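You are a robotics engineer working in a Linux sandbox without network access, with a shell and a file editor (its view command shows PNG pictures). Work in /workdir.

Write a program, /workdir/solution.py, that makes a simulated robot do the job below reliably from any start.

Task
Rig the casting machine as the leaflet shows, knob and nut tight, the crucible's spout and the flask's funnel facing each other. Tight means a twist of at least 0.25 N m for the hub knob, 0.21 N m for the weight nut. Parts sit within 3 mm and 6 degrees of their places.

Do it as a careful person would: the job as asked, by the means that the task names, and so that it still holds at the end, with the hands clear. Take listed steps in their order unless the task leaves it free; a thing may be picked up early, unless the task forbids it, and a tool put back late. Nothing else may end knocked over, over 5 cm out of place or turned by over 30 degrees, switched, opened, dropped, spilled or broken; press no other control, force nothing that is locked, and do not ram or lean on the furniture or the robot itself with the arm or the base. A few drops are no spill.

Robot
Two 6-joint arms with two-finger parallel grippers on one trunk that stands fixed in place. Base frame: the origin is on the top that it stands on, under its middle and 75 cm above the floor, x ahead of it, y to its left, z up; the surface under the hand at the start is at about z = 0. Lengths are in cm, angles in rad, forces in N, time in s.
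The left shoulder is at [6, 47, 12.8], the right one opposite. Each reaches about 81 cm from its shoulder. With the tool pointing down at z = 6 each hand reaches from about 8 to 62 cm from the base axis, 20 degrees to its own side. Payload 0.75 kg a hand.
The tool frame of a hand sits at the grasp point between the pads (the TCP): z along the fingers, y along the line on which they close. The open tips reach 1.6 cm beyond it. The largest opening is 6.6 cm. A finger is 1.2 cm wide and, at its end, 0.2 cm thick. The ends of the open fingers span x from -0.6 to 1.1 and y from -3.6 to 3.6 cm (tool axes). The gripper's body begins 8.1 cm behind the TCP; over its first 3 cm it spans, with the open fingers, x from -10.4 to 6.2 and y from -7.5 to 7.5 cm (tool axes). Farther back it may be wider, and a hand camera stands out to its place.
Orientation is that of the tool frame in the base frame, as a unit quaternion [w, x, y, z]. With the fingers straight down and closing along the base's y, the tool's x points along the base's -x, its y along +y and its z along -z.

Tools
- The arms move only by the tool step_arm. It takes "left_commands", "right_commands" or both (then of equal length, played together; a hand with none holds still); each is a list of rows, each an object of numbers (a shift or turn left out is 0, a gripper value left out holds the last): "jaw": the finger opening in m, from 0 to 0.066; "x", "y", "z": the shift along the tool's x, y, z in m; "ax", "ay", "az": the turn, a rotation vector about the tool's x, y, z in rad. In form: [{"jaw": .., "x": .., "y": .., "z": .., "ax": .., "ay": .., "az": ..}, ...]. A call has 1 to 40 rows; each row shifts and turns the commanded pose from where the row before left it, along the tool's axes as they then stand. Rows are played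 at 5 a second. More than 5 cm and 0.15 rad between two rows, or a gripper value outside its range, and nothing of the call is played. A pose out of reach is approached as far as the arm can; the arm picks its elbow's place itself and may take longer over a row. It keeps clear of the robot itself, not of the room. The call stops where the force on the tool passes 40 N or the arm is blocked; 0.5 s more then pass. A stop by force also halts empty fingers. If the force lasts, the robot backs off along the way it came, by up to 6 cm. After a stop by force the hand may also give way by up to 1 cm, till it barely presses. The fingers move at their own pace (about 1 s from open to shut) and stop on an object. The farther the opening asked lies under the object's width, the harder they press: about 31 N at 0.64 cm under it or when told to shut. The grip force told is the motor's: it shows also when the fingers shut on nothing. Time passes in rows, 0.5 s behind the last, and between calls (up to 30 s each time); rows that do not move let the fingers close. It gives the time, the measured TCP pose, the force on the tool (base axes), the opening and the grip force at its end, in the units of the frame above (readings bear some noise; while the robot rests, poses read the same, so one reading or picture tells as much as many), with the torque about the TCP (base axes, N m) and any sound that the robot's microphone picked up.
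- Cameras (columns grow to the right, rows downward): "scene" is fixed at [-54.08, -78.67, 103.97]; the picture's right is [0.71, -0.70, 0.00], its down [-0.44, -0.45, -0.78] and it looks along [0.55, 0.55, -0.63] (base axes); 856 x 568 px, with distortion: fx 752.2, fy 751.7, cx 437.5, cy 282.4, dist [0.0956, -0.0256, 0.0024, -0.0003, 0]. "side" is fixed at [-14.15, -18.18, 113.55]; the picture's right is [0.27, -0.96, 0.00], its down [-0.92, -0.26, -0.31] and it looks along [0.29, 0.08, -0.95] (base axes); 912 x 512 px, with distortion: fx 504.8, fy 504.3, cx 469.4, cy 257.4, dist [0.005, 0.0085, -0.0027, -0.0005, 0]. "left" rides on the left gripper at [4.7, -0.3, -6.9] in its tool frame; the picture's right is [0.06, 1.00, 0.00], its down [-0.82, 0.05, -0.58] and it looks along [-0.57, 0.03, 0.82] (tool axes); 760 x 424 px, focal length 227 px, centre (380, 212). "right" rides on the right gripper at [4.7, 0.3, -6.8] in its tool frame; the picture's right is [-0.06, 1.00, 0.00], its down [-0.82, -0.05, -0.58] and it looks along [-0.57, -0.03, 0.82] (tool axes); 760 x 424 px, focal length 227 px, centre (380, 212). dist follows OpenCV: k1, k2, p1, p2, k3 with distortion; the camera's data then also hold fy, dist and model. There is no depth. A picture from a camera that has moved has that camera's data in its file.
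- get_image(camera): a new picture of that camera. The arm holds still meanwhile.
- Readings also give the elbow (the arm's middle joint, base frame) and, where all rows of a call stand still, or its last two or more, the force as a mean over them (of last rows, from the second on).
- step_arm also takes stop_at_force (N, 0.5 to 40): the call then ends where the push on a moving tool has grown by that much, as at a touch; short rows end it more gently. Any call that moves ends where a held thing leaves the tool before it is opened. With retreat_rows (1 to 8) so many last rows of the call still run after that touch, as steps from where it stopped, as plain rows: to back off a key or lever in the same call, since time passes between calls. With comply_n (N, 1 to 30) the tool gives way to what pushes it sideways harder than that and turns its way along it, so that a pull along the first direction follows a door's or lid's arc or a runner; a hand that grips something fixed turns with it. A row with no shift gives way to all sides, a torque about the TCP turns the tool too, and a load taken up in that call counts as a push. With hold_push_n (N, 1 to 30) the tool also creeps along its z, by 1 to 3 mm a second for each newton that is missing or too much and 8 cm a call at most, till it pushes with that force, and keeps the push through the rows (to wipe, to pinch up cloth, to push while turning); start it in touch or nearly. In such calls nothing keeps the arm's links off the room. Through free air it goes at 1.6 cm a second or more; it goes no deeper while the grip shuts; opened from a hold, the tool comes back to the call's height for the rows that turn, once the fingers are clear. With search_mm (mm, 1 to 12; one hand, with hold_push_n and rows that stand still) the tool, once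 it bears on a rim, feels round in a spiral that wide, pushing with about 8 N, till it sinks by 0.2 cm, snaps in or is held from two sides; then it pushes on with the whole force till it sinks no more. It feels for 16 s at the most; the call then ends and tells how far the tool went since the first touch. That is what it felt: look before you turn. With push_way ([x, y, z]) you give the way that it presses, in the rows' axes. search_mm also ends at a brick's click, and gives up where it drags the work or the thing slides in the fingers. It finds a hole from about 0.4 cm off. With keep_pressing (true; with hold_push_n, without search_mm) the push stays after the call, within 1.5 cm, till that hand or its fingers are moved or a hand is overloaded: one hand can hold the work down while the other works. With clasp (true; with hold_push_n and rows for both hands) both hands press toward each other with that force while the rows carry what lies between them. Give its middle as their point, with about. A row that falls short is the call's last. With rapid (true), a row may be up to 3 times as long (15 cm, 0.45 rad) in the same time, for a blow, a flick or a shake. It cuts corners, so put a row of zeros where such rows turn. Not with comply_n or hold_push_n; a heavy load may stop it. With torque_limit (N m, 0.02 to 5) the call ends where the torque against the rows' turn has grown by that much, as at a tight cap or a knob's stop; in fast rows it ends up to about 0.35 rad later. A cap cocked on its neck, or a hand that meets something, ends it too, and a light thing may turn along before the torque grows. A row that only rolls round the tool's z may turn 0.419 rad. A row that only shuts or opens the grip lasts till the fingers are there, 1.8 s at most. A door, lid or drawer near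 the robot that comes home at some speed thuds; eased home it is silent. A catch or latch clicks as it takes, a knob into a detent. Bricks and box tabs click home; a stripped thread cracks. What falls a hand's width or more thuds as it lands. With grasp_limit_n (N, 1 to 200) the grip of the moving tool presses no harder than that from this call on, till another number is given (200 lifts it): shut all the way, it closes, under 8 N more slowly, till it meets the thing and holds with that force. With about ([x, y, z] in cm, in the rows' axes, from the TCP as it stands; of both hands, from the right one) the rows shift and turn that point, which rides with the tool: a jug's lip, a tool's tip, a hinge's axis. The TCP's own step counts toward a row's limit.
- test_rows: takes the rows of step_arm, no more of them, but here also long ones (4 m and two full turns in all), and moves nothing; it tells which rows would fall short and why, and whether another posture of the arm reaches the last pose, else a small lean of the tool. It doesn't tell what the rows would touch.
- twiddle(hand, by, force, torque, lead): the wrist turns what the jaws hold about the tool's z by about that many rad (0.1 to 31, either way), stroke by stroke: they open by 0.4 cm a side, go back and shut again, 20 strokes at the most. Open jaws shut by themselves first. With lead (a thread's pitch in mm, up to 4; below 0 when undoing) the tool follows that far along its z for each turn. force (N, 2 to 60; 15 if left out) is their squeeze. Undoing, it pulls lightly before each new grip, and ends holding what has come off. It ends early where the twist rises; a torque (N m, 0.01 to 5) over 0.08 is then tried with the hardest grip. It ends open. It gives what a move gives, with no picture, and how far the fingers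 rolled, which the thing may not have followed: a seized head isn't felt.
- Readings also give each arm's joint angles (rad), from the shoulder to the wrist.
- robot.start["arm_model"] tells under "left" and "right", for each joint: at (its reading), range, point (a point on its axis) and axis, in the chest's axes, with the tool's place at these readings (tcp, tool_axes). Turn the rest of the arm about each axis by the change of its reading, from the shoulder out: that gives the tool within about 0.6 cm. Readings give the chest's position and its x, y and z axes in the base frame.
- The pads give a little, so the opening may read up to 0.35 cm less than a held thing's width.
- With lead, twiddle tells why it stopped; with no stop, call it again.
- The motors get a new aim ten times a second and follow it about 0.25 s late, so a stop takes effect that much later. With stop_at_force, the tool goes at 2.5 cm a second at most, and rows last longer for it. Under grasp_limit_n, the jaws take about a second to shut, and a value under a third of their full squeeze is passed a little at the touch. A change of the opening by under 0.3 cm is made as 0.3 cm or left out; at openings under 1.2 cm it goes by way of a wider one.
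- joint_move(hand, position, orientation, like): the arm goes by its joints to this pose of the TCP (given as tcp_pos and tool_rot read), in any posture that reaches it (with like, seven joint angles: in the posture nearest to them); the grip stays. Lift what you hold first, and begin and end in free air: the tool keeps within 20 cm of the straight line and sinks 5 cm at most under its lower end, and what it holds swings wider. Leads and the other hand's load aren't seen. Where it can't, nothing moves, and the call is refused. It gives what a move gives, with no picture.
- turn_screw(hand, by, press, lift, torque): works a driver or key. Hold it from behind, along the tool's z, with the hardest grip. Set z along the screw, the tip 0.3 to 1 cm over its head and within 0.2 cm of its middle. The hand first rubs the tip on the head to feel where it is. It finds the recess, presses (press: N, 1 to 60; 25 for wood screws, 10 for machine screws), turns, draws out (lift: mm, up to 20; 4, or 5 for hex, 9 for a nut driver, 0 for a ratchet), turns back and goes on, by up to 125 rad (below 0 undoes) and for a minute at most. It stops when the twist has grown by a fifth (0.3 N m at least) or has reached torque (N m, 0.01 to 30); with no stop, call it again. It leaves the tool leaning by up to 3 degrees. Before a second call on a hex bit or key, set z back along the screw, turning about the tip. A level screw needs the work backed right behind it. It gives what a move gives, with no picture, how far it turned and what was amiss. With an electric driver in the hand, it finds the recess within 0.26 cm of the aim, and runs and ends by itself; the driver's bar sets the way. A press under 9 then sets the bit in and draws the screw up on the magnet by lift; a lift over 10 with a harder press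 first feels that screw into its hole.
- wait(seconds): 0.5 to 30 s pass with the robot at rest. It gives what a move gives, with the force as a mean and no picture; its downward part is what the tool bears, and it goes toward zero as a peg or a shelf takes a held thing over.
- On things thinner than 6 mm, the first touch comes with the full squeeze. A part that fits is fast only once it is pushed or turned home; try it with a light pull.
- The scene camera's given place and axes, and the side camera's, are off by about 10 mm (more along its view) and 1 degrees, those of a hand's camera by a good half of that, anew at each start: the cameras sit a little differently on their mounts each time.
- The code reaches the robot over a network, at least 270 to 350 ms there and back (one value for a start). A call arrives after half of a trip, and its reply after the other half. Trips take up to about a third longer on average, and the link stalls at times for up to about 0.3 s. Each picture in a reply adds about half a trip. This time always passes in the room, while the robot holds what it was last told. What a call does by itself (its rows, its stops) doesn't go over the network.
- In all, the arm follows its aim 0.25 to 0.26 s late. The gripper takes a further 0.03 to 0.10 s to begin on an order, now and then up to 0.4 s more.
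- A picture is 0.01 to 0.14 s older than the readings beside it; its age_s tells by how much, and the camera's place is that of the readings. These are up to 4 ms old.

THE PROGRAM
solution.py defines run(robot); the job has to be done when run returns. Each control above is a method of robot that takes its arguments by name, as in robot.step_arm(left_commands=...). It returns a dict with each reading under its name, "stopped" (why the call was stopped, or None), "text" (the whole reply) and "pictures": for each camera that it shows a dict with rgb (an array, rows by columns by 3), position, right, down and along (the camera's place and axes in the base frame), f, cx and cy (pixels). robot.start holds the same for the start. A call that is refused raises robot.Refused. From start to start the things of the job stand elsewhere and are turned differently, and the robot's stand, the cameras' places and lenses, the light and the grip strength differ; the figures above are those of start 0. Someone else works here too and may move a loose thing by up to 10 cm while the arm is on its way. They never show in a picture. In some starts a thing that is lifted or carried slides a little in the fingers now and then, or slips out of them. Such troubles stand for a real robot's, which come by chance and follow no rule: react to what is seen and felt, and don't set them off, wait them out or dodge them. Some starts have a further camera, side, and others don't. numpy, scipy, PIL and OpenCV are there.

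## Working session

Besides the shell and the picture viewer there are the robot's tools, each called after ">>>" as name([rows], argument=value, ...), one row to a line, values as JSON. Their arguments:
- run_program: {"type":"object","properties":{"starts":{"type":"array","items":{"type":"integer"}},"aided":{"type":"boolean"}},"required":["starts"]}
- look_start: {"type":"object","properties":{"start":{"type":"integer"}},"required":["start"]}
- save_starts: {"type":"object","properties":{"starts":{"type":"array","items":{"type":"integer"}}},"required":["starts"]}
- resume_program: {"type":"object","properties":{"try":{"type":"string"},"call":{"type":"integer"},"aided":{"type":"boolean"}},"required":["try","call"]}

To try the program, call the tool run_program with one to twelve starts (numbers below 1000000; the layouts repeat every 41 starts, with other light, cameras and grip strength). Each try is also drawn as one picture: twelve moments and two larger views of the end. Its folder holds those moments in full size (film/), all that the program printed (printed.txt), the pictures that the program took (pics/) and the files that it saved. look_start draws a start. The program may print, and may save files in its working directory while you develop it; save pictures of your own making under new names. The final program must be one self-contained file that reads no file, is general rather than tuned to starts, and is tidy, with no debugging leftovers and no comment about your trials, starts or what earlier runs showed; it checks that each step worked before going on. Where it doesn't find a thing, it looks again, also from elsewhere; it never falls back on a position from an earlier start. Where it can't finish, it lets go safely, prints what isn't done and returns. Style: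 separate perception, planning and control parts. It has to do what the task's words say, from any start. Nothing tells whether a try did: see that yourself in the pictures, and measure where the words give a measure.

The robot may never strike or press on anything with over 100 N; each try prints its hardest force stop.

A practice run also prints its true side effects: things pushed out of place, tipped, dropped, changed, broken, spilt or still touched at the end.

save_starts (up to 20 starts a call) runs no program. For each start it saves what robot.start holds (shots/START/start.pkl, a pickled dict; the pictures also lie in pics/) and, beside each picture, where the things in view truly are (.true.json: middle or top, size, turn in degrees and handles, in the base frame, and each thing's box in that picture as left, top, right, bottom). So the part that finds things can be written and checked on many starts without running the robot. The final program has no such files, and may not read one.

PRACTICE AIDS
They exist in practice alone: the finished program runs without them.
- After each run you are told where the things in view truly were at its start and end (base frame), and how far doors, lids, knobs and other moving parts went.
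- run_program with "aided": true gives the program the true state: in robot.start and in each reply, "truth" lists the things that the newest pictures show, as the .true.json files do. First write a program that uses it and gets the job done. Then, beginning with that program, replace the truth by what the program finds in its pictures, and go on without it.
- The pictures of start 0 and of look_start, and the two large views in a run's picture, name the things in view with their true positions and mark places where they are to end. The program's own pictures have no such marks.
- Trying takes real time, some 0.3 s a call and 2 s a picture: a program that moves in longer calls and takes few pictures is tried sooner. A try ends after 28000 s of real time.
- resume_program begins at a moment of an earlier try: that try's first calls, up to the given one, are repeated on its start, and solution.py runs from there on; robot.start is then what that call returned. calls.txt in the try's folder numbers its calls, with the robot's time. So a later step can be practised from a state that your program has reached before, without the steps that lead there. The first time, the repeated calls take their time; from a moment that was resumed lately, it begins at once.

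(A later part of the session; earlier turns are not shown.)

```bash
cd /workdir && cat src/b1_shape.py src/b2_kinematics.py src/c_models.py
```

```text
class Shape:
    """A rigid body: convex solids with hollows, and the edges that a camera may see of it."""

    SIDES = 24

    def __init__(self, spacing=0.1):
        self.spacing = spacing
        self.solids, self.hulls, self.cones = [], [], []
        self.points, self.tangents = np.zeros((0, 3)), np.zeros((0, 3))

    def line(self, a, b):
        a, b = np.array(a, float), np.array(b, float)
        count = max(2, int(round(np.linalg.norm(b - a) / self.spacing)))
        self.add_edge(a + np.outer((np.arange(count) + 0.5) / count, b - a), np.tile(unit(b - a), (count, 1)))

    def loop(self, corners):
        for a, b in zip(corners, np.roll(corners, -1, axis=0)):
            self.line(a, b)

    def box_edges(self, near, far):
        self.loop(near)
        self.loop(far)
        for a, b in zip(near, far):
            self.line(a, b)

    def circle(self, radius, z, frame=np.eye(4)):
        count = max(16, int(2 * np.pi * radius / self.spacing))
        a = np.arange(count) * 2 * np.pi / count
        self.add_edge(apply(frame, np.c_[radius * np.cos(a), radius * np.sin(a), np.full(count, z)]),
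                      np.c_[-np.sin(a), np.cos(a), np.zeros(count)] @ frame[:3, :3].T)

    def add_edge(self, points, tangents):
        self.points, self.tangents = np.vstack([self.points, points]), np.vstack([self.tangents, tangents])

    def turned(self, profile, frame=np.eye(4), outer=False):
        """The corners of a polyhedron that stands for a turned profile of (radius, z)."""
        a = np.arange(self.SIDES) * 2 * np.pi / self.SIDES
        grow = 1 / np.cos(np.pi / self.SIDES) if outer else 1
        return apply(frame, np.vstack([np.c_[grow * r * np.cos(a), grow * r * np.sin(a), np.full(a.size, z)]
                                       for r, z in profile]))

    def lathe(self, profile, frame=np.eye(4), rims=(), limbs=(), hollows=()):
        """A turned solid; rims and limbs number the profile's corners and sides that show as edges."""
        self.solid(self.turned(profile, frame), hollows)
        for i in rims:
            self.circle(*profile[i], frame)
        self.cones += [(frame, profile[i], profile[i + 1]) for i in limbs]

    def bore(self, radius, z0, z1, frame=np.eye(4)):
        return self.turned([(radius, z0 - 0.01), (radius, z1 + 0.01)], frame, outer=True)

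    def block(self, low, high, hollows=()):
        """A box; gives its bottom corners and its top corners."""
        foot = np.array([[low[0], low[1]], [high[0], low[1]], [high[0], high[1]], [low[0], high[1]]], float)
        bottom, top = np.c_[foot, np.full(4, low[2])], np.c_[foot, np.full(4, high[2])]
        self.solid(np.vstack([bottom, top]), hollows)
        return bottom, top

    def solid(self, corners, hollows=()):
        middle = (corners.min(axis=0) + corners.max(axis=0)) / 2
        radius = np.linalg.norm(corners - middle, axis=1).max()
        self.solids.append((middle, radius, self.faces(corners), [self.faces(h) for h in hollows]))
        self.hulls.append(corners)

    @staticmethod
    def faces(corners):
        return np.unique(ConvexHull(corners).equations.round(5), axis=0).astype(np.float32)

    def ball(self):
        """The middle and the radius of a ball around the whole body."""
        corners = np.vstack(self.hulls + [self.points])
        middle = (corners.min(axis=0) + corners.max(axis=0)) / 2
        return middle, np.linalg.norm(corners - middle, axis=1).max()

    def skin(self):
        """Points all over the outside of the solids, about 0.4 cm apart."""
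        points = []
        for corners in self.hulls:
            for a, b, c in corners[ConvexHull(corners).simplices]:
                count = int(max(np.linalg.norm(b - a), np.linalg.norm(c - a), np.linalg.norm(c - b)) / 0.3) + 1
                u, v = np.array(np.triu_indices(count + 1)) / count
                points.append(a + np.outer(u, b - a) + np.outer(1 - v, c - a))
        points = np.vstack(points)
        return points[np.unique(np.round(points / 0.4), axis=0, return_index=True)[1]]

    def clearance(self, poses, points):
        """For each of an array of poses, how far the body stays from the points and from the table."""
        gaps = np.full(len(poses), 5.0)
        for (middle, radius, faces, _), corners in zip(self.solids, self.hulls):
            gaps = np.minimum(gaps, (poses[:, 2, :3] @ corners.T).min(axis=1) + poses[:, 2, 3])
            for i, near in enumerate(points.query_ball_point(poses[:, :3, :3] @ middle + poses[:, :3, 3], radius + 2)):
                if near:
                    local = (points.data[near] - poses[i, :3, 3]) @ poses[i, :3, :3]
                    gaps[i] = min(gaps[i], (local @ faces[:, :3].T + faces[:, 3]).max(axis=1).min())
        return gaps

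    def lowest(self, rotation):
        """The height of the lowest point over the origin when the body is so turned."""
        return min((corners @ rotation[2]).min() for corners in self.hulls)

    def edges(self, eye):
        """Points on the edges and on the limbs as seen from eye, with their directions."""
        points, tangents = [self.points], [self.tangents]
        for frame, (r0, z0), (r1, z1) in self.cones:
            e = apply(inverse(frame), eye)
            ratio = (r0 + (r1 - r0) * (e[2] - z0) / (z1 - z0)) / max(np.hypot(e[0], e[1]), 1e-6)
            if abs(ratio) < 1:
                count = max(2, int(abs(z1 - z0) / self.spacing))
                for a in heading(e) + np.array([-1, 1]) * np.arccos(ratio):
                    p, q = apply(frame, [[r * np.cos(a), r * np.sin(a), z] for r, z in ((r0, z0), (r1, z1))])
                    points.append(p + np.outer((np.arange(count) + 0.5) / count, q - p))
                    tangents.append(np.tile(unit(q - p), (count, 1)))
        return np.vstack(points), np.vstack(tangents)

    def hides(self, eye, points, least=0.04):
        """Which of the points this body hides from eye (all in the body's own frame)."""
        rays = (points - eye).astype(np.float32)
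        length = np.linalg.norm(rays, axis=1)
        hidden = np.zeros(len(points), bool)
        for middle, radius, faces, hollows in self.solids:
            to = middle - eye
            along = np.clip(rays @ to / length, 0, length)
            near = np.flatnonzero(~hidden & (to @ to - 2 * along * (rays @ to) / length + along ** 2 < radius ** 2))
            if near.size:
                enter, leave = self.span(faces, eye, rays[near], 0.0, 1.0)
                inside = np.maximum(leave - enter, 0)
                for hollow in hollows:
                    a, b = self.span(hollow, eye, rays[near], enter, leave)
                    inside -= np.maximum(b - a, 0)
                hidden[near] = inside * length[near] > least
        return hidden

    @staticmethod
    def span(faces, eye, rays, enter, leave):
        rate = rays @ faces[:, :3].T
        rate[np.abs(rate) < 1e-9] = 1e-9
        at = -(faces[:, :3] @ eye.astype(np.float32) + faces[:, 3]) / rate
        return (np.maximum(np.where(rate < 0, at, -np.inf).max(axis=1), enter),
                np.minimum(np.where(rate > 0, at, np.inf).min(axis=1), leave))


class Kinematics:
    """One arm's chain of six turning joints, from the model that the robot gives."""

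    JOINTS = [0, 1, 3, 4, 5, 6]
    STRETCH, FOLD, BEND, ROLL = 59.6, 17.0, (0.3, 2.12), 2.93

    def __init__(self, start, side):
        model = start["arm_model"][side]
        chest = pose(start["chest position"], np.array(start["chest axes"]).T)
        self.rest = np.array(model["at"])[self.JOINTS]
        self.points = apply(chest, np.array(model["point"])[self.JOINTS])
        self.axes = unit(np.array(model["axis"])[self.JOINTS] @ chest[:3, :3].T)
        self.tool = chest @ pose(model["tcp"], Rotation.from_matrix(np.array(model["tool_axes"]).T).as_matrix())
        self.shoulder = self.points[1]
        self.upper, self.fore, self.hand = np.linalg.norm(np.diff([*self.points[[1, 2, 4]], self.tool[:3, 3]], axis=0), axis=1)

    def corrected(self, errors):
        """This chain with six offsets of its joints, a shift and a lean of its foot, and a misplaced tool."""
        foot = nudged(pose(self.shoulder), np.r_[errors[6:11], 0]) @ pose(-self.shoulder)
        true = copy.copy(self)
        true.rest, true.points, true.axes = self.rest - errors[:6], apply(foot, self.points), self.axes @ foot[:3, :3].T
        true.tool = foot @ self.tool @ nudged(np.eye(4), errors[11:])
        true.shoulder = true.points[1]
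        return true

    def forward(self, q):
        """The tool's pose and the Jacobian at joint angles q."""
        t = np.eye(4)
        axes, points = [], []
        for axis, point, change in zip(self.axes, self.points, q - self.rest):
            axes.append(t[:3, :3] @ axis)
            points.append(apply(t, point))
            r = turn(axis * change)
            t = t @ pose(point - r @ point, r)
        t = t @ self.tool
        return t, np.vstack([np.cross(axes, t[:3, 3] - np.array(points)).T, np.array(axes).T])

    def solve(self, goal, q):
        """Joint angles for a tool pose, starting from the nearby posture q."""
        q = np.array(q, float)
        for _ in range(25):
            t, jacobian = self.forward(q)
            error = np.r_[goal[:3, 3] - t[:3, 3], rotvec_of(goal[:3, :3] @ t[:3, :3].T)]
            if np.abs(error).max() < 1e-5:
                break
            q += np.clip(np.linalg.solve(jacobian.T @ jacobian + 1e-6 * np.eye(6), jacobian.T @ error), -0.2, 0.2)
        return q

    def wrist(self, tools):
        return tools[..., :3, 3] - self.hand * tools[..., :3, 2]

    def bearing(self, tool):
        return heading(self.wrist(tool) - self.shoulder)

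    def wrist_angles(self, tools):
        """How far the hand is bent from the forearm, and how far it is rolled, for an array of poses."""
        to = self.wrist(tools) - self.shoulder
        span, out = np.linalg.norm(to, axis=-1), np.hypot(to[..., 0], to[..., 1])
        cosine = (span ** 2 + self.fore ** 2 - self.upper ** 2) / (2 * span * self.fore)
        slope = np.arctan2(out, to[..., 2]) + np.arccos(np.clip(cosine, -1, 1))
        forearm = unit(to * [1, 1, 0]) * np.sin(slope)[..., None] + Z * np.cos(slope)[..., None]
        x, y, z = np.moveaxis(np.einsum("...i,...ij->...j", forearm, tools[..., :3, :3]), -1, 0)
        return np.arccos(np.clip(z, -1, 1)), np.arctan2(-y, -x)

    def leeway(self, tools):
        """How far each pose lies inside the arm's reach; a tenth of a radian at the wrist counts as 1 cm."""
        to, (bend, roll) = self.wrist(tools) - self.shoulder, self.wrist_angles(tools)
        return np.min([self.STRETCH - np.linalg.norm(to, axis=-1), np.hypot(to[..., 0], to[..., 1]) - self.FOLD,
                       10 * (bend - self.BEND[0]), 10 * (self.BEND[1] - bend), 10 * (self.ROLL - abs(roll))], axis=0)

    def roll(self, tool):
        """How far the tool is turned about the vertical from the arm's own plane."""
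        wrist_roll = self.wrist_angles(tool)[1]
        return wrist_roll + wrap(yaw_and_lean(tool)[0] - self.bearing(tool) - wrist_roll)

    def path(self, start, goal, step, step_angle):
        """Poses along the straight line, with the wrist rolling the way that its range allows."""
        lean0, lean1 = yaw_and_lean(start)[1], yaw_and_lean(goal)[1]
        roll0, roll1 = self.roll(start), self.roll(goal)
        swept = abs(roll1 - roll0 + wrap(self.bearing(goal) - self.bearing(start))) + np.linalg.norm(lean1 - lean0)
        count = int(max(1, np.ceil(np.linalg.norm(goal[:3, 3] - start[:3, 3]) / step), np.ceil(swept / step_angle)))
        poses = []
        for s in np.arange(1, count + 1) / count:
            position, lean = (1 - s) * start[:3, 3] + s * goal[:3, 3], (1 - s) * lean0 + s * lean1
            bearing = self.bearing(tool_pose(position, 0, lean))
            poses.append(tool_pose(position, bearing + (1 - s) * roll0 + s * roll1, lean))
        return poses


# ======================================================================================
# What the things look like
#
# Each body's origin is the middle of its underside. The machine's x axis runs from the
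# spindle toward the flask, and every part's x axis lies that way once it is mounted.
# ======================================================================================

HUB_TOP, SPINDLE_TOP = 6.2, 9.6
SOCKET, SOCKET_TOP = np.array([5.19, -3.65]), 3.55
BAR_THICKNESS, BAR_BALANCE, DRIVE_PIN = 1.2, 3.0, -2.5
STUD, STUD_TOP = -11.5, 6.8
CARRIAGE_AT, CRADLE_AT, PLATE_AT, PIN_SPREAD = 7.2, 14.2, 17.3, 1.4
CARD_SLOPE, CARD_HEIGHT = 3.0, 27.0
FLASK_END, PAD = 2.745, 0.38
ALONG_X = turn(Y * np.pi / 2)


def base_shape():
    s = Shape(0.2)
    s.lathe([(7.6, 0), (7.6, 0.58)], rims=(0, 1))
    s.lathe([(5.04, 0.58), (4.86, 4.0), (4.5, 4.7), (3.8, 5.0)], limbs=(0,))
    s.lathe([(3.18, 5.0), (3.18, HUB_TOP - 0.13), (3.05, HUB_TOP)], rims=(1,))
    s.lathe([(0.49, HUB_TOP), (0.49, SPINDLE_TOP - 0.1), (0.39, SPINDLE_TOP)], rims=(2,), limbs=(0,))
    s.lathe([(0.27, HUB_TOP), (0.27, 7.0)], pose([DRIVE_PIN, 0, 0]), rims=(0,), limbs=(0,))
    socket = pose([*SOCKET, 0])
    s.lathe([(0.9, 0.58), (0.9, SOCKET_TOP)], socket, rims=(1,), limbs=(0,), hollows=[s.bore(0.475, 1, SOCKET_TOP, socket)])
    s.circle(0.475, SOCKET_TOP, socket)
    for angle in np.radians([-90, -135, 135, 45]):
        s.circle(0.42, 0.78, pose([6.5 * np.cos(angle), 6.5 * np.sin(angle), 0]))
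    return s


def bar_shape():
    s, t, drive = Shape(0.2), BAR_THICKNESS, pose([DRIVE_PIN, 0, 0])
    _, top = s.block((-14.2, -1.81, 0), (PLATE_AT + 0.5, 1.81, t), [s.bore(0.51, 0, t), s.bore(0.31, 0, t, drive)])
    for i in (0, 2, 3):
        s.line(top[i], top[(i + 1) % 4])
    s.circle(0.51, t)
    s.circle(0.31, t, drive)
    bottom, top = s.block((PLATE_AT - 0.03, -2.68, t), (PLATE_AT + 0.48, 2.68, 7.37))
    s.loop(top)
    for a, b in zip(bottom, top):
        s.line(a, b)
    s.lathe([(0.39, t), (0.39, STUD_TOP - 0.08), (0.31, STUD_TOP)], pose([STUD, 0, 0]), rims=(0, 2), limbs=(0,))
    for x in np.add.outer([CARRIAGE_AT, CRADLE_AT], [-PIN_SPREAD, PIN_SPREAD]).flat:
        s.lathe([(0.285, t), (0.285, t + 0.8)], pose([x, 0, 0]), rims=(0,), limbs=(0,))
    return s


def ring_shape(profile, hole, rims, limbs=(0,), boss=None):
    s, height = Shape(), profile[-1][1]
    s.lathe(profile, rims=rims, limbs=limbs, hollows=[s.bore(hole, 0, height)])
    s.circle(hole, height)
    if boss:
        s.lathe([(boss, 0), (boss, profile[0][1])], rims=(0,), limbs=(0,), hollows=[s.bore(hole, 0, height)])
    return s


def washer_shape():
    return ring_shape([(1.49, 0), (1.49, 0.78), (1.47, 0.8)], 0.57, rims=(2,), limbs=())


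def weight_shape():
    return ring_shape([(2.28, 0.05), (2.28, 1.3), (2.24, 1.38)], 0.49, rims=(0, 2))


def knob_shape():
    return ring_shape([(2.0, 0.85), (2.0, 2.05), (1.86, 2.2)], 0.68, rims=(0, 1, 2), boss=1.15)


def nut_shape():
    return ring_shape([(1.48, 0.52), (1.48, 1.55), (1.45, 1.6)], 0.44, rims=(0, 2), boss=0.88)


def carriage_shape():
    s, holes = Shape(), [pose([x, 0, 0]) for x in (-PIN_SPREAD, PIN_SPREAD)]
    bottom, top = s.block((-2.4, -2.4, 0), (2.4, 2.4, 0.9), [s.bore(0.35, 0, 0.9, hole) for hole in holes])
    s.box_edges(bottom, top)
    for hole in holes:
        s.circle(0.35, 0.9, hole)
    s.lathe([(2.22, 0.9), (2.22, 1.77), (2.19, 1.8)], rims=(1,), limbs=(0,), hollows=[s.bore(1.8, 0.9, 1.8)])
    s.circle(1.8, 1.8)
    return s


def cradle_shape():
    s, holes = Shape(), [pose([x, 0, 0]) for x in (-PIN_SPREAD, PIN_SPREAD)]
    s.block((-2.4, -2.6, 0), (2.4, 2.6, 0.9), [s.bore(0.355, 0, 0.9, hole) for hole in holes])
    for hole in holes:
        s.circle(0.355, 0.9, hole)
    section = np.array([(-2.6, 0), (-2.6, 2.7), (-0.82, 0.9), (0.82, 0.9), (2.6, 2.7), (2.6, 0)])
    for way in (-1, 1):
        s.solid(np.array([(x, way * y, z) for x in (-2.4, 2.4) for y, z in ((0.82, 0.9), (2.6, 0.9), (2.6, 2.7))]))
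    s.box_edges(np.c_[np.full(6, -2.4), section], np.c_[np.full(6, 2.4), section])
    return s


def flask_shape():
    s = Shape()
    s.lathe([(2.49, -FLASK_END), (2.49, FLASK_END)], pose(rotation=ALONG_X), rims=(0, 1), limbs=(0,))
    return s


def crucible_shape():
    s = Shape()
    well = [s.turned([(1.28, 0.68), (2.04, 3.71)], outer=True)]
    s.lathe([(1.57, 0), (1.9, 2.5)], rims=(0,), limbs=(0,), hollows=well)
    s.lathe([(1.9, 2.5), (2.43, 3.67), (2.35, 3.7)], rims=(1,), hollows=well)
    s.circle(2.03, 3.7)
    s.circle(1.28, 0.68)
    s.lathe([(0.69, 2.3), (0.69, 3.82)], pose([0, 0, 2.82], ALONG_X), rims=(1,), limbs=(0,))
    return s


def rod_shape():
    s = Shape()
    s.lathe([(0.7, 7.7), (0.7, 9.82), (0.55, 10)], rims=(0, 1), limbs=(0,))
    s.lathe([(0.4, 0.1), (0.4, 7.7)], rims=(0,), limbs=(0,))
    s.lathe([(0.3, 0), (0.4, 0.1)])
    return s


def finger_edges(gap):
    """The fingers' sharp outline, in the tool's frame."""
    s = Shape()
    for way in (-1, 1):
        front, back, outer, heel, shin = ([x, way * (gap / 2 + y), z] for x, y, z in (
            (0.865, 0, 1.6), (-0.105, 0, 1.6), (0.865, 0.13, 1.6), (-2.66, 0.72, -5.4), (1.78, 2.225, -3.0)))
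        s.line(front, back)
        s.line(back, heel)
        s.line(outer, shin)
    return s


@functools.lru_cache(maxsize=8)
def finger_solids(gap):
    """The fingers, a little enlarged, as far as they block the hand camera's view."""
    blade = [(0.95, -0.06, 1.68), (-0.19, -0.06, 1.68), (0.95, 0.2, 1.68), (-0.19, 0.2, 1.68),
             (-2.76, 0.62, -5.4), (2.3, 0.5, -5.4), (2.4, 3.4, -5.4), (-2.76, 3.4, -5.4)]
    root = [(x, y, z) for y in (0.55, 3.4) for x, z in ((0.4, -3), (1.9, -3.2), (2.5, -3.8), (2.8, -4.6), (2.8, -9),
                                                        (-2.8, -9), (-2.8, -5.5))]
    s = Shape()
    for way in (-1, 1):
        for corners in (blade, root):
            s.solid((np.array(corners) + [0, gap / 2, 0]) * [1, way, 1])
    return s


def finger_sweep(width, gap):
    """The room that the fingers take as they open from width to gap."""
    s = Shape()
    for way in (-1, 1):
        s.solid(np.array([(x, way * y, z) for back, front, thick, z in ((-0.15, 0.92, 0.2, 1.6), (-1.85, 1.9, 2.3, -3))
                          for x in (back, front) for y in (width / 2, gap / 2 + thick)]))
        s.block((-3.3, way * (width / 2), -8), (2.7, way * (gap / 2 + 2.5), -3))
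    return s


def hand_shape():
    """The gripper behind its fingers: rail, camera, the bracket opposite to it, and wrist."""
    s = Shape()
    s.block((-3, -7.5, -11), (2.8, 7.5, -7.9))
    s.block((2, -1.3, -10), (6.5, 1.3, -6.8))
    s.block((-10.6, -3, -16), (-2, 3, -10))
    s.block((-3.5, -3.5, -24), (3.5, 3.5, -11))
    return s


HAND = hand_shape()
SEEN, BARE, WOOD, RED, GREEN, BLUE, YELLOW, GREY, PALE, DARK = 1 << np.arange(10, dtype=np.uint16)


class Kind:
    """A sort of thing.

    colour is the flag that most of it shows, patch the length and width that it covers at the height
    level when it stands on the table, and period the turn about its z after which it looks the same.
    """

    def __init__(self, name, shape, colour, patch, level, period=2 * np.pi, count=1):
        self.name, self.shape, self.colour, self.patch, self.level = name, shape, colour, patch, level
        self.period, self.count = period, count
        self.core = shape.hulls[0].mean(axis=0)


BASE = Kind("base", base_shape(), GREEN, (13, 13), 0.6)
BAR = Kind("casting arm", bar_shape(), GREY, (30, 3.5), 1.5)
WASHER = Kind("washer", washer_shape(), PALE, (2.6, 2.6), 1.2, period=0)
KNOB = Kind("hub knob", knob_shape(), DARK, (3.6, 3.6), 2.0, period=0)
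WEIGHT = Kind("weight", weight_shape(), RED, (4, 4), 1.4, period=0, count=3)
NUT = Kind("weight nut", nut_shape(), YELLOW, (2.6, 2.6), 1.6, period=0)
CARRIAGE = Kind("carriage", carriage_shape(), BLUE, (4.6, 4.6), 1.2, period=np.pi)
CRADLE = Kind("cradle", cradle_shape(), DARK, (4.8, 4.8), 1.4, period=np.pi)
FLASK = Kind("flask", flask_shape(), GREY, (5, 5), 2.8, period=np.pi)
CRUCIBLE = Kind("crucible", crucible_shape(), GREY, (4.2, 4.2), 3.0)
ROD = Kind("stop rod", rod_shape(), YELLOW, (1.4, 1.4), 9.8, period=0)
PARTS = BAR, WEIGHT, CARRIAGE, ROD, NUT, CRUCIBLE, CRADLE, KNOB, FLASK, WASHER
```

```bash
cd /workdir && cat src/d_view.py src/e_scene.py
```

```text
# ======================================================================================
# Perception: pictures, and bodies fitted to their edges
# ======================================================================================

class View:
    """A hand camera's picture, and the pose that the camera is believed to have had."""

    DIRECTIONS = 8

    def __init__(self, picture, camera):
        self.rgb = np.ascontiguousarray(picture["rgb"])
        self.f, self.centre = picture["f"], np.array([picture["cx"], picture["cy"]]) - 0.5
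        self.size = np.array(self.rgb.shape[1::-1])
        self.tone = cv2.GaussianBlur((self.rgb.astype(np.float32) ** 2).astype(np.uint16), (0, 0), 0.6)
        self.camera = camera
        self.blockers = []

    def project(self, local):
        return self.centre + self.f * local[..., :2] / np.maximum(local[..., 2:], 1e-3)

    def pixel(self, points):
        return self.project(apply(inverse(self.camera), points))

    def inside(self, pixels, margin=2):
        return np.all((pixels >= margin) & (pixels <= self.size - 1 - margin), axis=-1)

    def rays(self, pixels):
        pixels = np.asarray(pixels, float)
        local = np.concatenate([(pixels - self.centre) / self.f, np.ones(pixels.shape[:-1] + (1,))], axis=-1)
        return local @ self.camera[:3, :3].T

    def on_level(self, pixels, z):
        rays = self.rays(pixels)
        return self.camera[:3, 3] + rays * (z - self.camera[2, 3]) / np.minimum(rays[..., 2:], -1e-3)

    def depth(self, point):
        return (point - self.camera[:3, 3]) @ self.camera[:3, 2]

    def light(self, pixels):
        """The linear light, from 0 to 1, at an array of pixels."""
        pixels = pixels.astype(np.float32)
        tone = cv2.remap(self.tone, pixels[..., 0], pixels[..., 1], cv2.INTER_LINEAR, borderMode=cv2.BORDER_REPLICATE)
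        return tone * np.float32(255 ** -2)

    def ridges(self):
        """For each of some directions, how clearly an edge runs across it at each pixel (0 to 255)."""
        tone = self.tone * np.float32(255 ** -2)
        mean = np.full(3, 1 / 3, np.float32)
        across, down = (cv2.Sobel(tone, -1, dx, 1 - dx, scale=1 / 8) / (tone @ mean + 0.01)[..., None] for dx in (1, 0))
        layers = []
        for angle in np.arange(self.DIRECTIONS) * np.pi / self.DIRECTIONS:
            c, s = np.float32(np.cos(angle)), np.float32(np.sin(angle))
            power, stray = ((change * change) @ (9 * mean) - 8 * (change @ mean) ** 2
                            for change in (c * across + s * down, c * down - s * across))
            clear = power / (power + 2 * stray + 0.2 ** 2)
            layers.append(cv2.dilate((255 * clear).astype(np.uint8), np.ones((2, 2))))
        return np.array(layers)

    def silhouette(self, bodies, grow=0):
        """Which pixels the bodies (shape, pose) cover."""
        mask = np.zeros(self.size[::-1], np.uint8)
        for shape, where in bodies:
            for corners in shape.hulls:
                seen = apply(inverse(self.camera) @ where, corners)
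                if (seen[:, 2] > 0.3).sum() > 2:
                    pixels = np.clip(self.project(seen[seen[:, 2] > 0.3]), -9000, 9000)
                    cv2.fillConvexPoly(mask, cv2.convexHull(np.round(pixels).astype(np.int32)), 1)
        return cv2.dilate(mask, np.ones((2 * grow + 1,) * 2)) > 0

    def look_up(self, image, points):
        """An image's values where the points show, and zero for those outside the picture."""
        seen = apply(inverse(self.camera), points)
        pixels = np.round(self.project(seen))
        shown = self.inside(pixels, 0) & (seen[..., 2] > 1)
        column, row = np.moveaxis(np.where(shown[..., None], pixels, 0).astype(int), -1, 0)
        return image[row, column] * shown

    def riders(self):
        """The bodies that ride with the camera and block its view."""
        return [(shape, self.camera @ local) for shape, local in self.blockers]

    def hidden(self, points, others=(), least=0.04):
        """Which points lie behind one of the other (shape, pose), or behind what rides with the camera."""
        hidden, eye = np.zeros(len(points), bool), self.camera[:3, 3]
        ways = unit(points - eye)
        for shape, where in self.riders() + list(others):
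            to, radius = where[:3, :3] @ shape.ball[0] + where[:3, 3] - eye, shape.ball[1]
            near = np.flatnonzero(~hidden & (to @ to - np.maximum(ways @ to, 0) ** 2 < radius ** 2))
            if near.size:
                back = inverse(where)
                hidden[near] = shape.hides(apply(back, eye), apply(back, points[near]), least)
        return hidden

    def outline(self, shape, where, others=(), pitch=2.0):
        """The visible edge points of a body and their directions, in its own frame, about pitch pixels apart."""
        local = inverse(self.camera) @ where
        points, tangents = shape.edges(inverse(local)[:3, 3])
        seen = apply(local, points)
        pixels = self.project(seen)
        stride = np.linalg.norm(self.project(seen + shape.spacing * tangents @ local[:3, :3].T) - pixels, axis=1)
        count = np.floor(np.cumsum(np.minimum(stride / pitch, 1)))
        keep = (np.diff(count, prepend=-1) > 0) & (seen[:, 2] > 1) & self.inside(pixels)
        points, tangents = points[keep], tangents[keep]
        keep = ~self.hidden(apply(where, points), [(shape, where)] + list(others))
        return points[keep], tangents[keep]

    def normals(self, where, points, tangents):
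        """The pixels of a body's edge points, and the edges' normals there."""
        pixels = self.pixel(apply(where, points))
        along = unit(self.pixel(apply(where, points + 0.01 * tangents)) - pixels)
        return pixels, np.c_[-along[:, 1], along[:, 0]]

    def crossings(self, pixels, normals, reach, count=3):
        """The strongest edges along each normal: their offsets in pixels and their strengths."""
        offsets = np.arange(-reach - 1.5, reach + 1.6, 0.5)
        line = pixels[:, None] + offsets[None, :, None] * normals[:, None]
        side = np.c_[normals[:, 1], -normals[:, 0]][:, None]
        tone = sum(self.light(line + s * side) for s in (-1, 0, 1)) / 3
        change = tone[:, 2:] - tone[:, :-2]
        grey = change.mean(axis=2)
        slope = np.sqrt(grey ** 2 + 3 * ((change - grey[..., None]) ** 2).sum(axis=2))
        before, at, after = slope[:, :-2], slope[:, 1:-1], slope[:, 2:]
        strength = np.where((at >= before) & (at > after), at, 0) / (2 * tone[:, 2:-2].mean(axis=2) + 0.02)
        place = offsets[2:-2] + 0.25 * (before - after) / np.minimum(before - 2 * at + after, -1e-6)
        best = np.argsort(-strength, axis=1)[:, :count]
        return np.take_along_axis(place, best, 1), np.take_along_axis(strength, best, 1)


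class Match:
    """A body's outline in one picture, and the edges that lie within reach pixels of it."""

    FEWEST = 12

    def __init__(self, view, shape, where, others, reach):
        self.view = view
        self.points, tangents = view.outline(shape, where, others)
        self.count = len(self.points)
        if self:
            self.pixels, self.normals = view.normals(where, self.points, tangents)
            self.offsets, strengths = view.crossings(self.pixels, self.normals, reach)
            self.merits = (strengths ** 2 / (strengths ** 2 + 0.06 ** 2)
                           * np.sqrt(strengths / (strengths.max(axis=1, keepdims=True) + 1e-6)))

    def __bool__(self):
        return self.count >= self.FEWEST

    def gaps(self, where, width):
        """How far each outline point lies from its likeliest edge, and how much that edge counts."""
        moved = np.sum((self.view.pixel(apply(where, self.points)) - self.pixels) * self.normals, axis=1)
        gaps = self.offsets - moved[:, None]
        merits = self.merits / (1 + (gaps / width) ** 2) ** 2
        pick = np.arange(self.count), np.argmax(merits, axis=1)
        return gaps[pick], merits[pick]

    def support(self, where):
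        """The share of the outline that lies on an edge."""
        return float(self.gaps(where, 1.2)[1].mean())

    def equations(self, where, width):
        """The normal equations for nudging the body onto the edges."""
        gaps, weights = self.gaps(where, width)
        view, levers = self.view, self.points @ where[:3, :3].T
        seen = apply(inverse(view.camera), levers + where[:3, 3])
        slopes = view.f / seen[:, 2:] * np.c_[self.normals, -np.sum(self.normals * seen[:, :2], axis=1) / seen[:, 2]]
        slopes = slopes @ view.camera[:3, :3].T
        jacobian = np.c_[slopes, np.cross(levers, slopes)]
        weighted = jacobian.T * (weights / width ** 2)
        return weighted @ jacobian, weighted @ gaps


class Fit:
    """A body's pose as found in pictures.

    support is the share of its visible outline that lies on an edge, count the number of outline
    points, spread the covariance of a nudge to the pose, and cover the share that has the right colour.
    """

    def __init__(self, where, support=0.0, count=0, spread=np.eye(6)):
        self.pose, self.support, self.count, self.spread = where, support, count, spread
        self.cover = 0.0


def narrowing(reach):
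    return np.geomspace(reach * 0.8, max(0.3 * reach, 0.7), 4)


def fit_edges(views, shape, guess, sigma, others=(), reaches=(6, 3, 2), prior=None, about=None):
    """Refines a body's pose until its outline lies on the pictures' edges.

    sigma holds the standard errors of the prior pose (the guess, if none is given): three shifts
    of the point about (its origin, if none is given) and three turns.
    """
    where, prior = guess, guess if prior is None else prior
    lever = carried(np.zeros(3) if about is None else about - prior[:3, 3])
    pull = lever.T @ np.diag(1 / np.asarray(sigma, float) ** 2) @ lever
    for reach in reaches:
        matches = list(filter(None, (Match(view, shape, where, others, reach) for view in views)))
        if not matches:
            return Fit(guess)
        for width in narrowing(reach):
            information, push = map(sum, zip(*(match.equations(where, width) for match in matches)))
            where = nudged(where, np.linalg.solve(information + pull, push + pull @ difference(prior, where)))
    counts = [match.count for match in matches]
    return Fit(where, np.average([match.support(where) for match in matches], weights=counts), sum(counts),
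               np.linalg.inv(information + pull))


def slide(views, shape, guess, shifts, others=(), least=0):
    """Tries a body at many shifts; gives the pose whose outline meets the most edges, and that share.

    An outline of under least points counts as that long.
    """
    total, count = np.zeros(len(shifts)), 0
    for view in views:
        points, tangents = view.outline(shape, guess, others, pitch=4.0)
        thin = slice(None, None, len(points) // 120 + 1)
        pixels, normals = view.normals(guess, points[thin], tangents[thin])
        seen = apply(inverse(view.camera) @ guess, points[thin]).astype(np.float32)
        moves = (shifts @ view.camera[:3, :3]).astype(np.float32)
        scale = np.float32(view.f) / np.maximum(seen[:, 2:] + moves[:, 2], 1)
        column, row = (np.clip((seen[:, i, None] + moves[:, i]) * scale + np.float32(view.centre[i] + 1), 0,
                               view.size[i] - 1).astype(np.int32) for i in (0, 1))
        layer = np.round(np.arctan2(normals[:, 1], normals[:, 0]) * view.DIRECTIONS / np.pi).astype(np.int32)
        index = ((layer % view.DIRECTIONS)[:, None] * int(view.size[1]) + row) * int(view.size[0]) + column
        total += view.ridges.ravel().take(index).sum(axis=0)
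        count += len(pixels)
    best = np.argmax(total)
    return shifted(guess, shifts[best]), total[best] / 255 / max(count, least, Match.FEWEST)


def lattice(reach, pitch, axes=np.eye(3)):
    """Shifts of up to reach along each of three axes."""
    steps = [np.arange(-(r // p), r // p + 0.5) * p for r, p in np.broadcast(reach, np.ones(3) * pitch)]
    return np.stack(np.meshgrid(*steps), axis=-1).reshape(-1, 3) @ axes.T


class Eye:
    """Where an arm's fingers and camera truly are at given joint readings; learnt from the pictures."""

    SIGMA = np.r_[[0.02] * 3, [0.05] * 3, [0.6] * 3, [0.006] * 2, 0.1, 0.1, 0.25, [0.005] * 3]

    def __init__(self, model, mount):
        self.model, self.kin, self.mount = model, model, mount
        self.errors = np.zeros(self.SIGMA.size)
        self.table_tint = None

    def find_mount(self, pictures, gap):
        """Finds the camera's place on the hand from the outline of the fingers."""
        blend = np.sqrt(np.mean([picture["rgb"].astype(np.float32) ** 2 for picture in pictures], axis=0))
        view, fingers = View(dict(pictures[0], rgb=blend), self.mount), finger_edges(gap)
        shifts = lattice((1.5, 1.5, 0), 0.05, self.mount[:3, :3])
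        guesses = [slide([view], fingers, pose(depth * self.mount[:3, 2]), shifts)[0] for depth in np.linspace(-1.5, 1.5, 11)]
        fit = max((fit_edges([view], fingers, guess, [0.5] * 3 + [0.01] * 3, reaches=(8, 6, 3, 2), prior=np.eye(4))
                   for guess in guesses), key=lambda found: found.support)
        self.mount = inverse(fit.pose) @ self.mount
        return fit

    def find_table_tint(self, shots):
        """Notes how the table top looks to this camera: it is what most of the pictures show."""
        tints = np.vstack([shot.tint()[shot.table_pixels()][::20] for shot in shots])
        tint = np.median(tints, axis=0)
        for reach in (0.2, 0.1, 0.06):
            tint = np.median(tints[np.linalg.norm(tints[:, 1:] - tint[1:], axis=1) < reach], axis=0)
        self.table_tint = tint

    def camera(self, q):
        return self.kin.forward(q)[0] @ self.mount

    def jacobian(self, q):
        camera = self.camera(q)
        return np.column_stack([difference(self.model.corrected(self.errors + step).forward(q)[0] @ self.mount, camera)
                                for step in 1e-4 * np.eye(self.errors.size)]) / 1e-4

    def prior(self):
        return self.SIGMA, -self.errors

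    def nudge(self, change):
        self.errors = self.errors + change
        self.kin = self.model.corrected(self.errors)


class Shot(View):
    """A view whose camera may stand a little off from where the arm's readings put it."""

    def __init__(self, picture, eye, q, gap):
        super().__init__(picture, eye.camera(q))
        self.eye, self.q, self.sigma = eye, q, np.array([0.07] * 3 + [0.003] * 3)
        self.blockers = [(finger_solids(gap), inverse(eye.mount))]

    @property
    def tool(self):
        return self.camera @ inverse(self.eye.mount)

    def from_tool(self):
        """This shot with the tool's frame for the outer one."""
        view = copy.copy(self)
        view.camera = self.eye.mount
        return view

    def tint(self):
        """Each pixel's brightness, and its red and its blue against its green, as logarithms."""
        red, green, blue = np.moveaxis(np.log(cv2.GaussianBlur(self.rgb, (0, 0), 0.8) + np.float32(4)), 2, 0)
        return np.dstack([(red + green + blue) / 3, red - green, blue - green])

    def unblocked(self):
        return ~self.silhouette(self.riders(), 3)

    def table_pixels(self):
        spots = self.on_level(np.dstack(np.meshgrid(*map(np.arange, self.size))), 0)
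        return self.unblocked() & (abs(spots[..., 0] - 30) < 25) & (abs(spots[..., 1]) < 45)

    def colours(self):
        """Each pixel's colours as flags, judged against the table top; none where the hand is in the way."""
        light, red, blue = np.moveaxis(self.tint() - self.eye.table_tint.astype(np.float32), 2, 0)
        hue, glare = 1.75 * red + blue, self.rgb[..., 0] > 240
        grey = (red > -0.36) & (red < -0.09) & (blue > 0.06) & (blue < 0.38)
        tests = {SEEN: True, BARE: (abs(hue) < 0.09) & (blue > -0.13) & (blue < 0.065),
                 WOOD: (hue < -0.09) & (blue > -0.4) & np.where(glare, blue < 0.08, (red > -0.2) & (blue < -0.02)),
                 RED: red > 0.3, GREEN: (red < -0.36) & (blue < 0.25), BLUE: (red < -0.25) & (blue > 0.4),
                 YELLOW: np.where(glare & (red < -0.12), blue < 0.05, (blue < -0.4) & (red < 0.3)),
                 GREY: (red > -0.36) & (blue - red > 0.11) & (abs(blue + red) < 0.15),
                 PALE: grey & (light > -0.25), DARK: grey & (light < 0.1)}
        return (sum(np.uint16(flag) * test for flag, test in tests.items()) * self.unblocked()).astype(np.uint16)

    def prior(self):
        return self.sigma, difference(self.eye.camera(self.q), self.camera)

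    def nudge(self, change):
        self.camera = nudged(self.camera, change)


def adjust(shots, things, eyes, reaches, rest=()):
    """Nudges cameras, things and the eyes' errors together until all outlines lie on the pictures' edges."""
    blocks = list(shots) + list(things) + list(eyes)
    ends = np.cumsum([block.prior()[0].size for block in blocks])
    slot = {block: np.arange(end - block.prior()[0].size, end) for block, end in zip(blocks, ends)}
    for reach in reaches:
        bodies = {thing: (thing.shape, thing.pose) for thing in list(things) + list(rest)}
        matches = [(thing, Match(shot, *bodies[thing], [bodies[b] for b in bodies if b is not thing], reach))
                   for shot in shots for thing in things if thing.may_show_in(shot)]
        slopes = {shot: shot.eye.jacobian(shot.q) for shot in shots if shot.eye in slot}
        for width in narrowing(reach):
            information, push = np.zeros((ends[-1], ends[-1])), np.zeros(ends[-1])

            def add(index, jacobian, weight, drive):
                information[np.ix_(index, index)] += jacobian.T @ weight @ jacobian
                push[index] += jacobian.T @ drive

            for block in blocks:
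                sigma, strain = block.prior()
                index, jacobian = slot[block], np.eye(sigma.size)
                if block in slopes:
                    index, jacobian = np.r_[index, slot[block.eye]], np.c_[jacobian, -slopes[block]]
                add(index, jacobian, np.diag(sigma ** -2.0), strain / sigma ** 2)
            for thing, match in matches:
                if match:
                    jacobian = np.c_[np.eye(6), -carried(thing.pose[:3, 3] - match.view.camera[:3, 3])]
                    add(np.r_[slot[thing], slot[match.view]], jacobian, *match.equations(thing.pose, width))
            change = np.linalg.solve(information, push)
            for block in blocks:
                block.nudge(change[slot[block]])
    return [(thing, match) for thing, match in matches if match]


class Thing:
    """One body in the room: its pose, and what is expected of that pose."""

    def __init__(self, kind, where):
        self.kind, self.shape, self.pose = kind, kind.shape, where
        lean = 0.3 if tilt(where) > 0.005 else 0.005
        self.ends_known = kind is not FLASK
        self.expected, self.sigma = where, np.array([3, 3, 3, lean, lean, 0.3])

    @property
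    def body(self):
        return self.shape, self.pose

    @property
    def core(self):
        return apply(self.pose, self.kind.core)

    @property
    def middle(self):
        return apply(self.pose, self.shape.ball[0])

    def may_show_in(self, view):
        depth, radius = view.depth(self.middle), self.shape.ball[1]
        return (depth > -radius / 2 and np.linalg.norm(self.middle - view.camera[:3, 3]) < 45 + radius
                and view.inside(view.pixel(self.middle), -view.f * radius / max(depth, 1)))

    def expect(self, *sigma):
        self.expected, self.sigma = self.pose, np.array(sigma, float)

    def prior(self):
        return self.sigma, difference(self.expected, self.pose)

    def nudge(self, change):
        self.pose = nudged(self.pose, change)
```

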